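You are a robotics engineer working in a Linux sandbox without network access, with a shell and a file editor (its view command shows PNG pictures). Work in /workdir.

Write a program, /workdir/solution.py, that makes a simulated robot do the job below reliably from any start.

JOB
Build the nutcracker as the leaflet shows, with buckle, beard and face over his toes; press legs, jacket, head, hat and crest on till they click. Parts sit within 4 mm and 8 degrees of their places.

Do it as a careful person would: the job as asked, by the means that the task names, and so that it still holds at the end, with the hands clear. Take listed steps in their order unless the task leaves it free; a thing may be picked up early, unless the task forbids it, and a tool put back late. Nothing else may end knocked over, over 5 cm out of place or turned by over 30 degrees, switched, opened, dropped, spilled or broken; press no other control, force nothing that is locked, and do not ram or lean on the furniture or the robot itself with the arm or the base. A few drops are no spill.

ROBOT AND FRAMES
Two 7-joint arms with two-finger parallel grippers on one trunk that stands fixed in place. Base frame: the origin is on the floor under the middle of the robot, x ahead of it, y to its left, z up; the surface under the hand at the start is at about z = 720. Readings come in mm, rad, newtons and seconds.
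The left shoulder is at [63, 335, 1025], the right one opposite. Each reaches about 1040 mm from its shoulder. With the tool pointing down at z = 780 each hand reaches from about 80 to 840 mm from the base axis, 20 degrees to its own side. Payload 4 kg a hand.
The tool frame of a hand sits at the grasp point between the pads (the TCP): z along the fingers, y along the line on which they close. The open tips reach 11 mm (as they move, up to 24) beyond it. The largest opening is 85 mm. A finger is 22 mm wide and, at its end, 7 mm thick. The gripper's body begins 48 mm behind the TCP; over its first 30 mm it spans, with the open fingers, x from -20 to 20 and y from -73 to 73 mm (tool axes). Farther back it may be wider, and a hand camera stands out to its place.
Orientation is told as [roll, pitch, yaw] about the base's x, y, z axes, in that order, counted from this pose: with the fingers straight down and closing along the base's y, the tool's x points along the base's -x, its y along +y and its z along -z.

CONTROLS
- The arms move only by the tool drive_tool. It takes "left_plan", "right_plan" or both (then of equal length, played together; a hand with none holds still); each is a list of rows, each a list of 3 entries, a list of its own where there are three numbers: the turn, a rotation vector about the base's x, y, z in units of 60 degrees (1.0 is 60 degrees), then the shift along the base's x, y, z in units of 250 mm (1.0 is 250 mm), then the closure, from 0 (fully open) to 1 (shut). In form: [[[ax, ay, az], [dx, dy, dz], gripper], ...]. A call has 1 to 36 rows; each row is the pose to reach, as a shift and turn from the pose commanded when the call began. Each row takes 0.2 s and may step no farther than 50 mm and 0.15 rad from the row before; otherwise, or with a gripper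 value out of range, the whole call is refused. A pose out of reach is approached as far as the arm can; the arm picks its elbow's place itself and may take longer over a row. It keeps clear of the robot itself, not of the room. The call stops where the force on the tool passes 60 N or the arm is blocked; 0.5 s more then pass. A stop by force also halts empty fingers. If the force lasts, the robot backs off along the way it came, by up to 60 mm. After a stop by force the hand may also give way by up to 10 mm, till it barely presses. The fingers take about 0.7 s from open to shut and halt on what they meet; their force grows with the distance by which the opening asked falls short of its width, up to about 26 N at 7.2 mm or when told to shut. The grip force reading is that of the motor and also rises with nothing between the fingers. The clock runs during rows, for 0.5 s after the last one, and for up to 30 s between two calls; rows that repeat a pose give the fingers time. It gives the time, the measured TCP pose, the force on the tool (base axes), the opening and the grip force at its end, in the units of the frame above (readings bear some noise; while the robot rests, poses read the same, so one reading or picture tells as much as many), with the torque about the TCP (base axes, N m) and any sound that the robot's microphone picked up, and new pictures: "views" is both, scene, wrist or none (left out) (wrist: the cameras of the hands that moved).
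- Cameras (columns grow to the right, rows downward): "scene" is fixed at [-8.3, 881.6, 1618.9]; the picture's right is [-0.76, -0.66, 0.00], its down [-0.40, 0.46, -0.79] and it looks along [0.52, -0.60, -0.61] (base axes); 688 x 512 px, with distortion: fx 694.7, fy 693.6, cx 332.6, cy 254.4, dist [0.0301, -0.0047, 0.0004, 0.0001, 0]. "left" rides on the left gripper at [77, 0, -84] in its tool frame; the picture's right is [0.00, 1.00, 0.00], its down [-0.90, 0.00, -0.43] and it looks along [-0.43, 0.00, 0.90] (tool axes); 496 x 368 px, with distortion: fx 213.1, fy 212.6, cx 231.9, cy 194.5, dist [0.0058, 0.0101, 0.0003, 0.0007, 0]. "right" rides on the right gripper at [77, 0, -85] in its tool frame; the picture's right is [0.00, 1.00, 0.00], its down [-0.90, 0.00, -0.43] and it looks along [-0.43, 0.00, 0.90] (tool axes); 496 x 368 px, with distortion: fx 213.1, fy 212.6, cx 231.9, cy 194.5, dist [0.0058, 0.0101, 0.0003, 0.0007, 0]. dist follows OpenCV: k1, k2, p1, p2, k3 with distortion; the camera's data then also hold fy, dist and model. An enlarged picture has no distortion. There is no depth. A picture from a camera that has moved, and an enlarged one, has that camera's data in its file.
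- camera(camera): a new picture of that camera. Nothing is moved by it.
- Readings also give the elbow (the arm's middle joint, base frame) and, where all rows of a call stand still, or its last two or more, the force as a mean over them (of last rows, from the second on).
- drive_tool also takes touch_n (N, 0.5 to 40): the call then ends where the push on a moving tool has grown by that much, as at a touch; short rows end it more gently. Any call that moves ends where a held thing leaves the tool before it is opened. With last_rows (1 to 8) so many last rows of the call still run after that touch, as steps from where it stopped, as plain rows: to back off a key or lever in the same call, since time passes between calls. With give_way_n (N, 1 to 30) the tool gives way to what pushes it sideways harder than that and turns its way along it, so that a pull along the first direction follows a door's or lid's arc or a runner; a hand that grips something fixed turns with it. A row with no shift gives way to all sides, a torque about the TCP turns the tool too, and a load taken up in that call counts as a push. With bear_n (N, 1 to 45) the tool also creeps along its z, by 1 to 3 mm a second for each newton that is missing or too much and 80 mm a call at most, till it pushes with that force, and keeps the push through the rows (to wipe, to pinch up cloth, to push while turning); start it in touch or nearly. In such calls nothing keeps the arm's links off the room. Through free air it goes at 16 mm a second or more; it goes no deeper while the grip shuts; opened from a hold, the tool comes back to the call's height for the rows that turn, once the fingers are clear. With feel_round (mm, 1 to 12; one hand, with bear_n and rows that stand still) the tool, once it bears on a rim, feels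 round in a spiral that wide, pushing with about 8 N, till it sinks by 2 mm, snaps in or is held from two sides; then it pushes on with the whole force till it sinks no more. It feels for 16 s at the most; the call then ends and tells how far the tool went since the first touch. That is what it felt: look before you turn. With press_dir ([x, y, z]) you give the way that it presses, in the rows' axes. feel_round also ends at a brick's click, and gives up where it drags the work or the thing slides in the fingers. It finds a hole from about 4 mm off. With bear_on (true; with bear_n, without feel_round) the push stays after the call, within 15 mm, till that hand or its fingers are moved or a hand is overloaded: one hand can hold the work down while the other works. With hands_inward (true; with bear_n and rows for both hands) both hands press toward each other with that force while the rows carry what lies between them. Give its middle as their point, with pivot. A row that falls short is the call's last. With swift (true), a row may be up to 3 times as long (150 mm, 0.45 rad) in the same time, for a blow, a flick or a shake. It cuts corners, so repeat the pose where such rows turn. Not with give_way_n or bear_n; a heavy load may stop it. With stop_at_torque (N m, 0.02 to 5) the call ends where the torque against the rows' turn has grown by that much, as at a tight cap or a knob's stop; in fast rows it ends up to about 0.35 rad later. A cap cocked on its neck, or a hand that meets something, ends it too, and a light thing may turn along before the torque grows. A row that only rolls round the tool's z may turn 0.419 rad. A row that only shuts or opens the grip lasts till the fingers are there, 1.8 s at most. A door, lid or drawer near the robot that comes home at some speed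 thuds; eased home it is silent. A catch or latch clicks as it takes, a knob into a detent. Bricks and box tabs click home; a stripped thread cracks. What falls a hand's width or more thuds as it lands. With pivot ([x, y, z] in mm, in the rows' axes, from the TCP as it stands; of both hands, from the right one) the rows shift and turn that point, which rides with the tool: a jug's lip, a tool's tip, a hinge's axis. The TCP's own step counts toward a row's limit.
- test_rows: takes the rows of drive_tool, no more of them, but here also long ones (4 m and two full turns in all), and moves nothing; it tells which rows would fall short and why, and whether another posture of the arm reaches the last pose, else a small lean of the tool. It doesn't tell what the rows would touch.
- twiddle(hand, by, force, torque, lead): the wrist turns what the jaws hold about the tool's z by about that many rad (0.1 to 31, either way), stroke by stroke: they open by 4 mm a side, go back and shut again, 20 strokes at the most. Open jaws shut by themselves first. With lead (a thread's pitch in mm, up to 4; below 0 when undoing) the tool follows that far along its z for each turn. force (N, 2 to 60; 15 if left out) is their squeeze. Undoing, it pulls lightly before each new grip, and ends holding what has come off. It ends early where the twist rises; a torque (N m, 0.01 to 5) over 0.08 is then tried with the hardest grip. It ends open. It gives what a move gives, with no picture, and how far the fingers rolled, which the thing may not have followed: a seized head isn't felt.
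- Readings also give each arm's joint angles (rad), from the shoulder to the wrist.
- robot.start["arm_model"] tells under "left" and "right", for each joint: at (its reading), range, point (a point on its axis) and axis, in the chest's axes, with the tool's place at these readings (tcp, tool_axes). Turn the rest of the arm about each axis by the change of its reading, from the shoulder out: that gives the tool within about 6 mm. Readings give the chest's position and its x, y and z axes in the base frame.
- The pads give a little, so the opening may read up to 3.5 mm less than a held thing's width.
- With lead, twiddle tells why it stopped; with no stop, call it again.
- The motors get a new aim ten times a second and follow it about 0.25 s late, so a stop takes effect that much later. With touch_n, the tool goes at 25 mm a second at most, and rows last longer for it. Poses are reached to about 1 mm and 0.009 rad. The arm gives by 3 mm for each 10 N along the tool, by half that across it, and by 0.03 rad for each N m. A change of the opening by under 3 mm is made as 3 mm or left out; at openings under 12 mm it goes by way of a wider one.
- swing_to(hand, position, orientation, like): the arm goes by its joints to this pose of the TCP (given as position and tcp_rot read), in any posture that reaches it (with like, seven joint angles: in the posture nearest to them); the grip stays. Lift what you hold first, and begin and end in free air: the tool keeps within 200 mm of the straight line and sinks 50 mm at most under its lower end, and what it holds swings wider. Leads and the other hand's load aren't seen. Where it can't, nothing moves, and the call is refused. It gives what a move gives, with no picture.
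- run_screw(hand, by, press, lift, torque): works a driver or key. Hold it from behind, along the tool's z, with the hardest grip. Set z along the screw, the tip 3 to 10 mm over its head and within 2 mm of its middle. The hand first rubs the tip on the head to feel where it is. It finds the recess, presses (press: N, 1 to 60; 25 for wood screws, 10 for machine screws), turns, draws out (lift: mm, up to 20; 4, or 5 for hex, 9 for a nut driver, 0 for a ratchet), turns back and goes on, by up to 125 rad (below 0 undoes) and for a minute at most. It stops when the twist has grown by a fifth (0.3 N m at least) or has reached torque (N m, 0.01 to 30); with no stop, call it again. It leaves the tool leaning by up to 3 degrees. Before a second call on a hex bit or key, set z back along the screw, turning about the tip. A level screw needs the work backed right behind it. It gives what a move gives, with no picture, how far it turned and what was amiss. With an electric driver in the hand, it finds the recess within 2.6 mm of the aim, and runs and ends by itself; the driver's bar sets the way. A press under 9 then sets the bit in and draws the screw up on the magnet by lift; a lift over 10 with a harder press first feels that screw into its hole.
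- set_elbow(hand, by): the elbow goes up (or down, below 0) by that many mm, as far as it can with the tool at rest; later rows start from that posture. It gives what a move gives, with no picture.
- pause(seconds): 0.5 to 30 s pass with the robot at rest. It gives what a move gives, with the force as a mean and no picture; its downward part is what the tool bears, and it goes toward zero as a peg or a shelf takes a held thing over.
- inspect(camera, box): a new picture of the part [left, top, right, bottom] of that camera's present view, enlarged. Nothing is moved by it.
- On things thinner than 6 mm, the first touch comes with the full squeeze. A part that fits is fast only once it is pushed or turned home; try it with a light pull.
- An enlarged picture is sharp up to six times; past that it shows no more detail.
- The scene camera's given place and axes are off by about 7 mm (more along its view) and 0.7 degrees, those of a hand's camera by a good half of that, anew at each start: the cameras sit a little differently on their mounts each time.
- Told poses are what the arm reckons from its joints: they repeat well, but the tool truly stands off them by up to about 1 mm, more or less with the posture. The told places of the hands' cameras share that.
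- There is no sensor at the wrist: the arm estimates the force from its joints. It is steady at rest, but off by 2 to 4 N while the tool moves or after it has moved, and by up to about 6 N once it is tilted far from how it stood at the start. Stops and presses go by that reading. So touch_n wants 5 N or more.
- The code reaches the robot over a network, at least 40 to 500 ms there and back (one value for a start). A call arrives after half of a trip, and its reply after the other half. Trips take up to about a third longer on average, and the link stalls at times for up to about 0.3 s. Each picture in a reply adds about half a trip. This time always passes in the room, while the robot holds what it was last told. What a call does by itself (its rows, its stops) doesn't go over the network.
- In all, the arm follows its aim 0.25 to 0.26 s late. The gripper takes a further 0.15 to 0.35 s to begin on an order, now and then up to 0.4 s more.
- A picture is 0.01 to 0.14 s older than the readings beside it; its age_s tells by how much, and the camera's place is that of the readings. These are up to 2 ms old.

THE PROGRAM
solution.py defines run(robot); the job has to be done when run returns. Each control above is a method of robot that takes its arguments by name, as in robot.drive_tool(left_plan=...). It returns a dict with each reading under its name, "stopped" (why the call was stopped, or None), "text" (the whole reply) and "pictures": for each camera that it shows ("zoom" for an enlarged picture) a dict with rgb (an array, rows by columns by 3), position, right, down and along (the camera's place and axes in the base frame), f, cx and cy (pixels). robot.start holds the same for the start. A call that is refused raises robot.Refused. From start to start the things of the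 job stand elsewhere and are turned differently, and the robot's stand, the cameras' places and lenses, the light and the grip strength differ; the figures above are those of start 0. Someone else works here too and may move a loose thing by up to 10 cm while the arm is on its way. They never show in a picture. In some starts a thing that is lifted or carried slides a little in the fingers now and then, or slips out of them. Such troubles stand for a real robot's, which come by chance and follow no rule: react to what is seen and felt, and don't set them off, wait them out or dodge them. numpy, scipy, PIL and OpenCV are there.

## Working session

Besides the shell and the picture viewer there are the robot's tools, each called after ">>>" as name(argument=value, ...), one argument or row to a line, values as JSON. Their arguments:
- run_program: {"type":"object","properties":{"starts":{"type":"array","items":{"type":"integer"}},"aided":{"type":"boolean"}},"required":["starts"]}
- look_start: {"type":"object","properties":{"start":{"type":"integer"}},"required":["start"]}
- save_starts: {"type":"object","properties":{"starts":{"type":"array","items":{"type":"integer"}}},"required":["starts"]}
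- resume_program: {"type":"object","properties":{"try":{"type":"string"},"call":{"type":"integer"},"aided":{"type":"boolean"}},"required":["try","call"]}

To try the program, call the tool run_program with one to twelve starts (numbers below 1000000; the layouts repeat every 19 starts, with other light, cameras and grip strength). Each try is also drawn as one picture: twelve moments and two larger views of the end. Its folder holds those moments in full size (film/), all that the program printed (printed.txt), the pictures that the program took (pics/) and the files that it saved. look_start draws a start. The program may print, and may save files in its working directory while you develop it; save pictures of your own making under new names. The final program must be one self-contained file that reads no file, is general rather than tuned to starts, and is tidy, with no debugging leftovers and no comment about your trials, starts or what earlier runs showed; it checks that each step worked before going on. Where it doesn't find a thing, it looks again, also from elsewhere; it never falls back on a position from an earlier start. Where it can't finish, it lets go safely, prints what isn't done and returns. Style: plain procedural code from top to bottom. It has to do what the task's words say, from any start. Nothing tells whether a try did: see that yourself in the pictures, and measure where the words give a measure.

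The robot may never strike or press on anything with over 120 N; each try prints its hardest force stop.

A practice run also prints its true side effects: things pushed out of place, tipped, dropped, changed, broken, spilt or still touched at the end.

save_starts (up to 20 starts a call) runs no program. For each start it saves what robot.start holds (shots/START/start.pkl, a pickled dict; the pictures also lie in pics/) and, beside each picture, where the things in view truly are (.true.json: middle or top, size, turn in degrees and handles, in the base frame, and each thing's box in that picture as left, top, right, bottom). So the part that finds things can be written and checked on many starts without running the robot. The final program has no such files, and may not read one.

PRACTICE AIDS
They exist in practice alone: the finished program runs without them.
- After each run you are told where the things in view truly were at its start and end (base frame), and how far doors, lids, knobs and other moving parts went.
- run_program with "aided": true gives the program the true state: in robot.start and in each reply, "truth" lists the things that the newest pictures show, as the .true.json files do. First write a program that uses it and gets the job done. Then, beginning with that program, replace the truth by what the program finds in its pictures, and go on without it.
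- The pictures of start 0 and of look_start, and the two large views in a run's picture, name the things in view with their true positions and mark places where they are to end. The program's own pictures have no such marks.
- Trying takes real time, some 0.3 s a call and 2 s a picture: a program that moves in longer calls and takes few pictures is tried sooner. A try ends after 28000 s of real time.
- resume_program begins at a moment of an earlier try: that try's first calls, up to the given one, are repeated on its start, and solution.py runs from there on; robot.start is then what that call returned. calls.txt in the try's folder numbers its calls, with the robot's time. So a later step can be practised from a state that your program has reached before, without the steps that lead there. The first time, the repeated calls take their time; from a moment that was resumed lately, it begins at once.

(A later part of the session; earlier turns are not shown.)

>>> run_program(
  starts=[1,3,4,10],
  aided=true,
)

```text
start 1: the program ran to its end; ended at 124 s after 83 calls; force stops 0; side effects: none; picture: runs/012_start1/film.png
truly, at the start (base frame, mm): nutcracker plinth middle [658.0, 146.0, 738.0], turned -90.0 degrees; coat skirt middle [694.0, -16.0, 746.0], turned 64.0 degrees; buckled belt middle [664.0, 490.0, 746.0], turned -83.0 degrees; sleeved arm middle [744.0, 423.0, 795.0], turned -83.0 degrees; sleeved arm middle [736.0, 486.0, 795.0], turned 97.0 degrees; parade staff middle [606.0, 478.0, 810.0], turned -83.0 degrees; booted leg middle [588.0, 375.0, 780.0], turned -83.0 degrees; booted leg middle [648.0, 383.0, 780.0], turned -83.0 degrees; braided jacket middle [875.0, -240.0, 747.0], turned -23.0 degrees; painted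 head middle [595.0, -302.0, 746.0], turned 147.0 degrees; tall hat middle [594.0, -20.0, 744.0], turned 95.0 degrees; hat crest middle [759.0, -179.0, 729.0], turned -132.0 degrees; nutcracker parts board middle [665.0, 445.0, 775.0], turned -83.0 degrees
truly, at the end (base frame, mm): nutcracker plinth middle [658.0, 146.0, 738.0], turned -90.0 degrees; coat skirt middle [694.0, -16.0, 746.0], turned 64.0 degrees; buckled belt middle [664.0, 490.0, 746.0], turned -83.0 degrees; sleeved arm middle [744.0, 423.0, 795.0], turned -83.0 degrees; sleeved arm middle [736.0, 486.0, 795.0], turned 97.0 degrees; parade staff middle [606.0, 478.0, 810.0], turned -83.0 degrees; booted leg middle [588.0, 375.0, 780.0], turned -83.0 degrees; booted leg middle [648.0, 383.0, 780.0], turned -83.0 degrees; painted head middle [595.0, -302.0, 746.0], turned 147.0 degrees; tall hat middle [594.0, -20.0, 744.0], turned 95.0 degrees; hat crest middle [759.0, -179.0, 729.0], turned -132.0 degrees; nutcracker parts board middle [665.0, 445.0, 775.0], turned -83.0 degrees
Stopped: survey only. Not done: leg 1, leg 2, skirt, belt, jacket, arm 1, arm 2, head, hat, crest, staff.

start 3: the program ran to its end; ended at 144 s after 115 calls; force stops 0; side effects: none; picture: runs/012_start3/film.png
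truly, at the start (base frame, mm): nutcracker plinth middle [640.0, 36.0, 738.0], turned 61.0 degrees; coat skirt middle [643.0, -105.0, 746.0], turned 15.0 degrees; buckled belt middle [733.0, 363.0, 746.0], turned -96.0 degrees; sleeved arm middle [796.0, 279.0, 795.0], turned -96.0 degrees; sleeved arm middle [803.0, 342.0, 795.0], turned 84.0 degrees; parade staff middle [674.0, 364.0, 810.0], turned -96.0 degrees; booted leg middle [634.0, 268.0, 780.0], turned -96.0 degrees; booted leg middle [693.0, 261.0, 780.0], turned -96.0 degrees; braided jacket middle [577.0, -205.0, 758.0], turned -90.0 degrees; painted head middle [669.0, -366.0, 746.0], turned -129.0 degrees; tall hat middle [778.0, -337.0, 744.0], turned -108.0 degrees; hat crest middle [608.0, -292.0, 729.0], turned -170.0 degrees; nutcracker parts board middle [725.0, 318.0, 775.0], turned -96.0 degrees
truly, at the end (base frame, mm): nutcracker plinth middle [640.0, 36.0, 738.0], turned 61.0 degrees; coat skirt middle [643.0, -105.0, 746.0], turned 15.0 degrees; buckled belt middle [733.0, 363.0, 746.0], turned -96.0 degrees; sleeved arm middle [796.0, 279.0, 795.0], turned -96.0 degrees; sleeved arm middle [803.0, 342.0, 795.0], turned 84.0 degrees; parade staff middle [674.0, 364.0, 810.0], turned -96.0 degrees; booted leg middle [634.0, 268.0, 780.0], turned -96.0 degrees; booted leg middle [693.0, 261.0, 780.0], turned -96.0 degrees; braided jacket middle [577.0, -205.0, 758.0], turned -90.0 degrees; painted head middle [669.0, -366.0, 746.0], turned -129.0 degrees; tall hat middle [778.0, -337.0, 744.0], turned -108.0 degrees; hat crest middle [608.0, -292.0, 729.0], turned -170.0 degrees
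Stopped: survey only. Not done: leg 1, leg 2, skirt, belt, jacket, arm 1, arm 2, head, hat, crest, staff.

start 4: the program ran to its end; ended at 231 s after 205 calls; force stops 0; side effects: none; picture: runs/012_start4/film.png
truly, at the start (base frame, mm): nutcracker plinth middle [679.0, 127.0, 738.0], turned 82.0 degrees; coat skirt middle [682.0, -10.0, 746.0], turned -165.0 degrees; buckled belt middle [682.0, 457.0, 746.0], turned -85.0 degrees; sleeved arm middle [761.0, 388.0, 795.0], turned -85.0 degrees; sleeved arm middle [755.0, 451.0, 795.0], turned 95.0 degrees; parade staff middle [624.0, 447.0, 810.0], turned -85.0 degrees; booted leg middle [604.0, 344.0, 780.0], turned -85.0 degrees; booted leg middle [664.0, 350.0, 780.0], turned -85.0 degrees; braided jacket middle [592.0, -128.0, 747.0], turned -118.0 degrees; painted head middle [818.0, -272.0, 746.0], turned 3.0 degrees; tall hat middle [689.0, -169.0, 744.0], turned 83.0 degrees; hat crest middle [879.0, -201.0, 729.0], turned -175.0 degrees; nutcracker leaflet middle [860.0, 60.0, 853.0], turned -86.0 degrees; nutcracker parts board middle [683.0, 412.0, 775.0], turned -85.0 degrees
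truly, at the end (base frame, mm): nutcracker plinth middle [679.0, 127.0, 738.0], turned 82.0 degrees; coat skirt middle [682.0, -10.0, 746.0], turned -165.0 degrees; buckled belt middle [682.0, 457.0, 746.0], turned -85.0 degrees; sleeved arm middle [761.0, 388.0, 795.0], turned -85.0 degrees; sleeved arm middle [755.0, 451.0, 795.0], turned 95.0 degrees; parade staff middle [624.0, 447.0, 810.0], turned -85.0 degrees; booted leg middle [604.0, 344.0, 780.0], turned -85.0 degrees; booted leg middle [664.0, 350.0, 780.0], turned -85.0 degrees; braided jacket middle [592.0, -128.0, 747.0], turned -118.0 degrees; painted head middle [818.0, -272.0, 746.0], turned 3.0 degrees; tall hat middle [689.0, -169.0, 744.0], turned 83.0 degrees; hat crest middle [879.0, -201.0, 729.0], turned -175.0 degrees; nutcracker parts board middle [683.0, 412.0, 775.0], turned -85.0 degrees
Stopped: survey only. Not done: leg 1, leg 2, skirt, belt, jacket, arm 1, arm 2, head, hat, crest, staff.

start 10: the program ran to its end; ended at 154 s after 157 calls; force stops 0; side effects: none; picture: runs/012_start10/film.png
truly, at the start (base frame, mm): nutcracker plinth middle [646.0, 93.0, 738.0], turned 68.0 degrees; coat skirt middle [570.0, -130.0, 746.0], turned -141.0 degrees; buckled belt middle [691.0, 488.0, 746.0], turned -92.0 degrees; sleeved arm middle [759.0, 409.0, 795.0], turned -92.0 degrees; sleeved arm middle [762.0, 472.0, 795.0], turned 88.0 degrees; parade staff middle [632.0, 485.0, 810.0], turned -92.0 degrees; booted leg middle [598.0, 386.0, 780.0], turned -92.0 degrees; booted leg middle [658.0, 384.0, 780.0], turned -92.0 degrees; braided jacket middle [874.0, -242.0, 747.0], turned -126.0 degrees; painted head middle [668.0, -250.0, 746.0], turned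 -44.0 degrees; tall hat middle [681.0, -75.0, 744.0], turned 28.0 degrees; hat crest middle [806.0, -181.0, 729.0], turned 100.0 degrees; nutcracker parts board middle [686.0, 443.0, 775.0], turned -92.0 degrees
truly, at the end (base frame, mm): nutcracker plinth middle [646.0, 93.0, 738.0], turned 68.0 degrees; coat skirt middle [570.0, -130.0, 746.0], turned -141.0 degrees; buckled belt middle [691.0, 488.0, 746.0], turned -92.0 degrees; sleeved arm middle [759.0, 409.0, 795.0], turned -92.0 degrees; sleeved arm middle [762.0, 472.0, 795.0], turned 88.0 degrees; parade staff middle [632.0, 485.0, 810.0], turned -92.0 degrees; booted leg middle [598.0, 386.0, 780.0], turned -92.0 degrees; booted leg middle [658.0, 384.0, 780.0], turned -92.0 degrees; braided jacket middle [874.0, -242.0, 747.0], turned -126.0 degrees; painted head middle [668.0, -250.0, 746.0], turned -44.0 degrees; tall hat middle [681.0, -75.0, 744.0], turned 28.0 degrees; hat crest middle [806.0, -181.0, 729.0], turned 100.0 degrees; nutcracker parts board middle [686.0, 443.0, 775.0], turned -92.0 degrees
Stopped: the crest is nowhere to be seen. Not done: leg 1, leg 2, skirt, belt, jacket, arm 1, arm 2, head, hat, crest, staff.
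```

```bash
cd /workdir; for s in 1 3; do echo == $s; grep 'locate\|solve_eye 5\|False\|search\|test:' runs/012_start$s/log.txt | cut -c1-190; done
```

```text
== 1
[11 t15 c1]  = locate f1 p3 leaflet+ q0.45 e0.36 c0.64 n72 [592.2 290.7 717.7][  0.5   1.  -84.1] ERR unseen
[12 t15 c2]  = locate f2 p4 leaflet+ q0.59 e0.52 c0.73 n72 [972.9 -72.2 724.6][-1.5  0.5 89.7] ERR unseen
[13 t15 c2]  = locate f3 p5 leaflet+ q0.52 e0.34 c0.96 n72 [973.1 241.5 724.6][-0.9 -0.  85.7] ERR unseen
[14 t15 c3]  = locate f4 p6 leaflet+ q0.49 e0.37 c0.73 n72 [ 767.8 -258.5  717. ][ -0.3  -0.5 -95.5] ERR unseen
[15 t15 c4]  = locate f5 p7 leaflet+ q0.77 e0.68 c0.93 n72 [962.6  72.6 721.3][-0.3 -0.  89.6] ERR unseen
[16 t15 c4]  = locate f6 p8 leaflet+ q0.90 e0.91 c0.88 n72 [779.8  71.8 720.8][  0.8  -0.2 -90. ] ERR unseen
[17 t15 c5]  = locate f7 p9 board+ q0.82 e0.85 c0.78 n72 [665.7 445.8 714.9][  0.1   0.4 -83. ] ERR [ 0.7  0.5 -5.4] yaw -0 tilt 0/0
[18 t15 c6]  = locate f8 p10 plinth+ q0.76 e0.64 c1.00 n72 [661.2 150.7 728.8][-0.6 -4.  88.9] ERR [2.9 3.5 9.2] yaw 179 tilt 4/0
[19 t15 c6]  = locate f9 p11 plinth+ q0.86 e0.78 c0.98 n72 [656.8 147.6 714. ][  0.3   0.3 -90.3] ERR [-1.3  1.5 -5.5] yaw -0 tilt 0/0
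[24 t34 c7]  = locate f10 p12 plinth q0.88 e0.84 c0.95 n3 [660.9 143.3 728.5][ -0.1  -0.2 -90.3] ERR [ 3.  -2.6  9. ] yaw -0 tilt 0/0
[28 t41 c8]  = locate f11 p13 plinth q0.86 e0.86 c0.85 n3 [652.9 149.9 718.4][ -0.1   0.  -90.3] ERR [-5.1  3.9 -1.1] yaw -0 tilt 0/0
[31 t45 c8]  = locate f12 p14 plinth q0.82 e0.75 c0.95 n3 [656.7 146.9 720.1][ -0.3   0.1 -90.2] ERR [-1.2  0.8  0.6] yaw -0 tilt 0/0
[35 t51 c9]  = locate f13 p15 plinth q0.88 e0.81 c0.99 n3 [657.1 147.  720.8][ -0.2   0.2 -90.1] ERR [-0.8  1.   1.3] yaw -0 tilt 0/0
[39 t57 c9]  = locate f14 p16 plinth q0.80 e0.71 c0.96 n3 [657.  146.7 720. ][ -0.2  -0.3 -90.3] ERR [-0.9  0.8  0.5] yaw -0 tilt 0/0
[39 t57 c9]  = solve_eye 5 res 0.16 eye [-1.9  3.   8. ] [0.06, -0.0, 0.05] plinth [656.9 147.  720.7][  0.3   0.3 -90.3]
[44 t66 c10]  = locate f15 p17 plinth q0.88 e0.90 c0.85 n3 [653.6 145.6 714.3][ -0.3   0.1 -90.6] ERR [-4.3 -0.5 -5.2] yaw -1 tilt 0/0
[47 t71 c10]  = locate f16 p18 plinth q0.82 e0.80 c0.85 n3 [657.7 145.8 719.5][ -0.4   0.4 -90.4] ERR [-0.1 -0.3  0. ] yaw -0 tilt 1/0
[51 t77 c11]  = locate f17 p19 plinth q0.86 e0.79 c0.98 n3 [656.9 146.1 719.3][  0.4   0.2 -91. ] ERR [-1.2  0.  -0.2] yaw -1 tilt 1/0
[54 t82 c11]  = locate f18 p20 plinth q0.85 e0.78 c0.96 n3 [656.7 146.3 719.9][ -0.2   0.  -90.7] ERR [-1.3  0.3  0.4] yaw -1 tilt 0/0
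[58 t88 c12]  = locate f19 p21 plinth q0.85 e0.76 c0.98 n3 [656.6 147.1 720.1][  0.1   0.3 -90.5] ERR [-1.5  1.   0.6] yaw -1 tilt 0/0
[58 t88 c12]  = solve_eye 5 res 0.15 eye [-1.1 -1.6 -5.8] [-0.27, 0.06, 0.3] plinth [656.7 146.4 719.3][  0.3   0.3 -90.8]
[65 t96 c13]  = locate f20 p24 leaflet+ q0.69 e0.56 c0.96 n72 [962.5 230.  722.9][-0.   0.3 89.4] ERR unseen
[66 t96 c14]  = locate f21 p25 leaflet+ q0.61 e0.52 c0.76 n72 [967.9 -72.2 721. ][-0.9  0.8 89.4] ERR unseen
[67 t96 c14]  = locate f22 p26 leaflet+ q0.46 e0.34 c0.73 n72 [ 977.1 -266.4  717.8][-0.1 -0.  93.2] ERR unseen
[68 t96 c15]  = locate f23 p27 leaflet+ q0.77 e0.68 c0.93 n72 [961.1  71.  723.3][-0.2  0.2 89.3] ERR unseen
[69 t96 c16]  = locate f24 p28 leaflet+ q0.67 e0.60 c0.80 n72 [967.   -6.6 722.8][-0.7 -0.  90.1] ERR unseen
[70 t96 c17]  = locate f25 p29 leaflet+ q0.65 e0.66 c0.65 n72 [594.1 314.4 721.4][ -0.8   0.2 -90.6] ERR unseen
[71 t96 c18]  = locate f26 p30 board+ q0.82 e0.85 c0.77 n72 [664.9 446.2 720. ][ -0.1   0.4 -83.3] ERR [ 0.1  0.8 -0.3] yaw -0 tilt 0/0
[72 t96 c18]  = locate f27 p31 hat+ q0.91 e0.90 c0.93 n37 [589.  -18.2 717.9][0.1 0.1 0.7] ERR [-4.9  1.8 -1.6] yaw -0 tilt 0/0
[73 t96 c20]  = locate f28 p32 jacket+ q0.26 e0.18 c0.44 n420 [686.3 -34.  716.4][-0.4  0.6 44.3] ERR [-192.1  210.1    7.9] yaw 67 tilt 1/86
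[74 t96 c21]  = locate f29 p33 jacket+ q0.84 e0.79 c0.91 n420 [ 878.8 -278.9  746.7]zyz[ 105.3   86.8 -175.6] ERR [-1.6 -0.5  1.5] yaw 2 tilt 87/86
[75 t96 c22]  = locate f30 p34 jacket+ q0.31 e0.21 c0.53 n420 [681.    7.1 719.1][ -0.    0.1 -21.4] ERR [-192.2  251.7   10.6] yaw 2 tilt 0/86
[76 t96 c23]  = locate f31 p35 skirt+ q0.92 e0.97 c0.86 n117 [693.9 -15.8 720.5][ 0.1 -0.4 63.5] ERR [-0.2  0.  -0. ] yaw -1 tilt 0/0
[77 t96 c23]  = locate f32 p36 head+ q0.78 e0.74 c0.85 n324 [ 591.9 -304.   722.6][ -0.   -0.1 146.8] ERR [-2.  -0.4  3.1] yaw -0 tilt 0/0
[78 t96 c24]  = locate f33 p37 crest+ q0.82 e0.76 c0.90 n37 [ 742.2 -186.2  727.2]zyz[ 47.7  88.  -12.5] ERR [-7.3  3.2 -1.3] yaw -0 tilt 88/88
[79 t96 c24]  = locate f34 p38 crest+ q0.84 e0.86 c0.81 n37 [ 749.3 -189.   727.7]zyz[47.9 88.1 -2.2] ERR [-0.2  0.5 -0.9] yaw -0 tilt 88/88
== 3
[9 t10 c1]  = locate f1 p3 leaflet+ q0.67 e0.53 c0.95 n72 [933.5  14.4 723.3][-0.8 -0.5 88.8] ERR unseen
[10 t10 c2]  = locate f2 p4 leaflet+ q0.50 e0.35 c0.83 n72 [694.2 228.1 726.8][   0.2   -1.2 -100.2] ERR unseen
[11 t10 c2]  = locate f3 p5 leaflet+ q0.91 e0.93 c0.88 n72 [738.2 -27.9 720.7][ -0.4   0.8 -91.4] ERR unseen
[12 t10 c4]  = locate f4 p6 board+ q0.32 e0.23 c0.50 n72 [640.9 303.3 723. ][ -0.3  -0.9 -13.3] ERR [-84.9 -14.2   2.8] yaw 83 tilt 1/0
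[13 t10 c5]  = locate f5 p7 board+ q0.27 e0.21 c0.40 n72 [ 700.7 -361.2  717.3][ 0.1  0.8 89.8] ERR [ -24.2 -678.4   -2.9] yaw -174 tilt 1/0
[14 t10 c6]  = locate f6 p8 board+ q0.24 e0.15 c0.44 n72 [ 508.3 -672.9  719.4][   0.1    0.3 -126.6] ERR [-216.9 -991.1   -0.9] yaw -31 tilt 0/0
[15 t10 c6]  = locate f7 p9 board+ q0.20 e0.09 c0.58 n72 [547.2 789.2 720.1][-0.1  0.1 95.3] ERR [-177.9  471.3   -0.1] yaw -169 tilt 0/0
[16 t10 c7]  = locate f8 p10 board+ q0.34 e0.25 c0.57 n72 [549.  -26.7 719.1][-0.4 -0.5 96.3] ERR [-176.3 -345.2   -1.1] yaw -168 tilt 1/0
[17 t10 c8]  = locate f9 p11 board+ q0.28 e0.24 c0.37 n72 [ 540.4 -312.   715.8][  0.2   0.4 131.8] ERR [-184.8 -629.6   -4.4] yaw -132 tilt 0/0
[17 t10 c8] < find False
[17 t10 c8] > search_for board
[21 t24 c10]   = locate f10 p13 board+ q0.77 e0.76 c0.79 n72 [724.  322.7 722.4][ -0.    0.5 -95.7] ERR [-1.   4.3  2.2] yaw 0 tilt 0/0
[28 t31 c11]  = locate f11 p16 plinth+ q0.82 e0.73 c0.98 n72 [643.4  38.6 718. ][-0.5 -0.  61. ] ERR [ 3.3  2.7 -1.5] yaw -0 tilt 1/0
[29 t31 c12]  = locate f12 p17 plinth+ q0.85 e0.79 c0.96 n72 [639.7  40.5 725.4][ 0.7 -0.4 60.6] ERR [-0.2  4.3  5.9] yaw -0 tilt 1/0
[34 t39 c12]  = locate f13 p18 plinth q0.86 e0.80 c0.95 n3 [639.   40.5 720.9][ 0.6 -0.2 60.5] ERR [-0.8  4.4  1.4] yaw -0 tilt 1/0
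[38 t45 c13]  = locate f14 p19 plinth q0.86 e0.88 c0.83 n3 [641.3  33.3 717.8][-0.8 -0.3 60.2] ERR [ 1.  -2.7 -1.8] yaw -1 tilt 1/0
[41 t48 c13]  = locate f15 p20 plinth q0.84 e0.80 c0.91 n3 [641.2  36.3 718.6][-0.4 -0.2 59.6] ERR [ 1.   0.3 -0.9] yaw -1 tilt 0/0
[45 t53 c14]  = locate f16 p21 plinth q0.82 e0.76 c0.91 n3 [640.4  36.3 720.2][-0.1 -0.2 59.9] ERR [0.3 0.2 0.7] yaw -1 tilt 0/0
[50 t61 c14]  = locate f17 p22 plinth q0.81 e0.84 c0.77 n3 [641.3  36.7 719.8][-0.3 -0.8 60.3] ERR [1.1 0.5 0.3] yaw -1 tilt 1/0
[50 t61 c14]  = solve_eye 5 res 0.20 eye [ 2.   2.9 -0.4] [0.68, 0.38, 0.35] plinth [640.3  36.8 720.7][ 0.7 -0.4 60.2]
[56 t71 c15]  = locate f18 p23 plinth q0.86 e0.78 c0.99 n3 [641.1  37.4 722.2][ 0.4 -0.2 61. ] ERR [1.2 1.3 2.7] yaw -0 tilt 0/0
[60 t76 c15]  = locate f19 p24 plinth q0.77 e0.79 c0.75 n3 [641.9  34.6 718.2][-1.3 -0.2 60.9] ERR [ 1.5 -1.3 -1.3] yaw -0 tilt 1/0
[63 t79 c16]  = locate f20 p25 plinth q0.82 e0.73 c0.98 n3 [639.6  35.3 721.1][-0.2  0.3 60. ] ERR [-0.4 -0.6  1.6] yaw -1 tilt 0/0
[67 t85 c16]  = locate f21 p26 plinth q0.86 e0.79 c0.99 n3 [639.6  37.  719. ][ 0.4 -0.1 59.5] ERR [-0.3  0.9 -0.5] yaw -1 tilt 0/0
[72 t92 c16]  = locate f22 p27 plinth q0.82 e0.83 c0.81 n3 [641.6  36.6 717.8][-0.5 -0.8 60.1] ERR [ 1.3  0.5 -1.7] yaw -1 tilt 1/0
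[72 t92 c16]  = solve_eye 5 res 0.30 eye [0.  1.1 1. ] [0.01, -0.03, 1.14] plinth [639.7  36.9 720.4][ 0.7 -0.4 59.8]
[80 t101 c18]  = locate f23 p30 leaflet+ q0.52 e0.37 c0.85 n72 [737.8 191.1 714.6][ -0.5   1.3 -86.5] ERR unseen
[81 t101 c18]  = locate f24 p31 leaflet+ q0.91 e0.93 c0.88 n72 [742.3 -33.5 722.1][ -0.1   0.5 -91.9] ERR unseen
[82 t101 c20]  = locate f25 p32 board+ q0.30 e0.23 c0.45 n72 [644.4 295.1 719.3][ 1.1 -0.6 -9.5] ERR [-81.3 -23.8  -1. ] yaw 87 tilt 1/0
[83 t101 c21]  = locate f26 p33 board+ q0.28 e0.23 c0.38 n72 [ 665.1 -345.6  721.9][-0.4  0.9 29.6] ERR [ -59.4 -662.8    1.6] yaw 126 tilt 1/0
[84 t101 c22]  = locate f27 p34 board+ q0.26 e0.19 c0.44 n72 [ 529.7 -621.7  720.9][  0.6  -0.5 109.2] ERR [-194.5 -939.9    0.7] yaw -155 tilt 1/0
[85 t101 c22]  = locate f28 p35 board+ q0.18 e0.07 c0.65 n72 [527.8 782.8 721.5][ -0.2   0.2 122. ] ERR [-197.4  464.8    1.3] yaw -142 tilt 0/0
[86 t101 c23]  = locate f29 p36 board+ q0.40 e0.29 c0.68 n72 [552.4  64.9 722.3][ 0.3 -0.2 97.8] ERR [-172.2 -253.3    2. ] yaw -166 tilt 0/0
[87 t101 c24]  = locate f30 p37 board+ q0.31 e0.27 c0.37 n72 [ 524.2 -312.6  719.2][  0.4   0.2 119.9] ERR [-200.6 -630.2   -1. ] yaw -144 tilt 0/0
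[87 t101 c24] < find False
[87 t101 c24] > search_for board
[91 t114 c26]   = locate f31 p39 board+ q0.32 e0.23 c0.51 n72 [629.9 284.  724.2][ 0.  -0.7  5.2] ERR [-95.8 -34.1   4. ] yaw 101 tilt 1/0
[92 t114 c26]   = locate f32 p40 board+ q0.19 e0.08 c0.62 n72 [541.5 786.8 720.4][ -0.2  -0.1 103.3] ERR [-183.6  468.6    0.2] yaw -161 tilt 0/0
[93 t114 c27]   = locate f33 p41 board+ q0.32 e0.20 c0.63 n72 [542.9 -27.2 719.7][-0.2  0.5 96.1] ERR [-182.3 -344.7   -0.6] yaw -168 tilt 1/0
[93 t114 c27]  < find False
[97 t121 c29]   = locate f34 p43 board+ q0.80 e0.76 c0.86 n72 [727.9 320.5 722.3][  0.1   0.6 -96.8] ERR [2.8 1.9 2. ] yaw -1 tilt 1/0
[104 t128 c30]  = locate f35 p46 hat+ q0.86 e0.87 c0.86 n37 [ 779.7 -336.8  720.5][ 0.3 -0.3 -0. ] ERR [1.6 0.1 1. ] yaw -0 tilt 0/0
[105 t128 c31]  = locate f36 p47 jacket+ q0.28 e0.18 c0.53 n420 [633.2 -71.  719.1][  0.5  -0.3 -11.2] ERR [ 56.9 138.6  -0.4] yaw 79 tilt 1/0
[106 t128 c33]  = locate f37 p48 jacket+ q0.31 e0.22 c0.51 n420 [ 641.7 -115.7  719.2][ -0.   -0.  108.2] ERR [60.  87.7 -0.3] yaw -162 tilt 0/0
[107 t128 c34]  = locate f38 p49 jacket+ q0.41 e0.40 c0.43 n420 [ 604.9 -165.9  746.4]zyz[-167.4   82.1   99.8] ERR [-8.8 31.8 -1.5] yaw 14 tilt 82/0
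[108 t128 c35]  = locate f39 p50 jacket+ q0.85 e0.84 c0.88 n420 [ 574.6 -203.6  722.3][  0.1   0.3 -90.8] ERR [2.5 1.1 2.8] yaw -1 tilt 0/0
[109 t128 c35]  = locate f40 p51 skirt+ q0.95 e0.93 c0.97 n117 [ 637.9 -101.3  715.5][-0.2 -0.3 15. ] ERR [-5.2  3.7 -5. ] yaw -0 tilt 0/0
[110 t128 c36]  = locate f41 p52 head+ q0.80 e0.81 c0.78 n324 [ 672.  -366.4  722.5][  -0.2    0.3 -130.2] ERR [1.5 0.7 3. ] yaw -1 tilt 0/0
[111 t128 c36]  = locate f42 p53 crest+ q0.85 e0.78 c0.95 n37 [ 595.6 -292.7  728.1]zyz[ 9.2 87.9  0. ] ERR [ 1.6  1.5 -0.4] yaw -0 tilt 88/88
```

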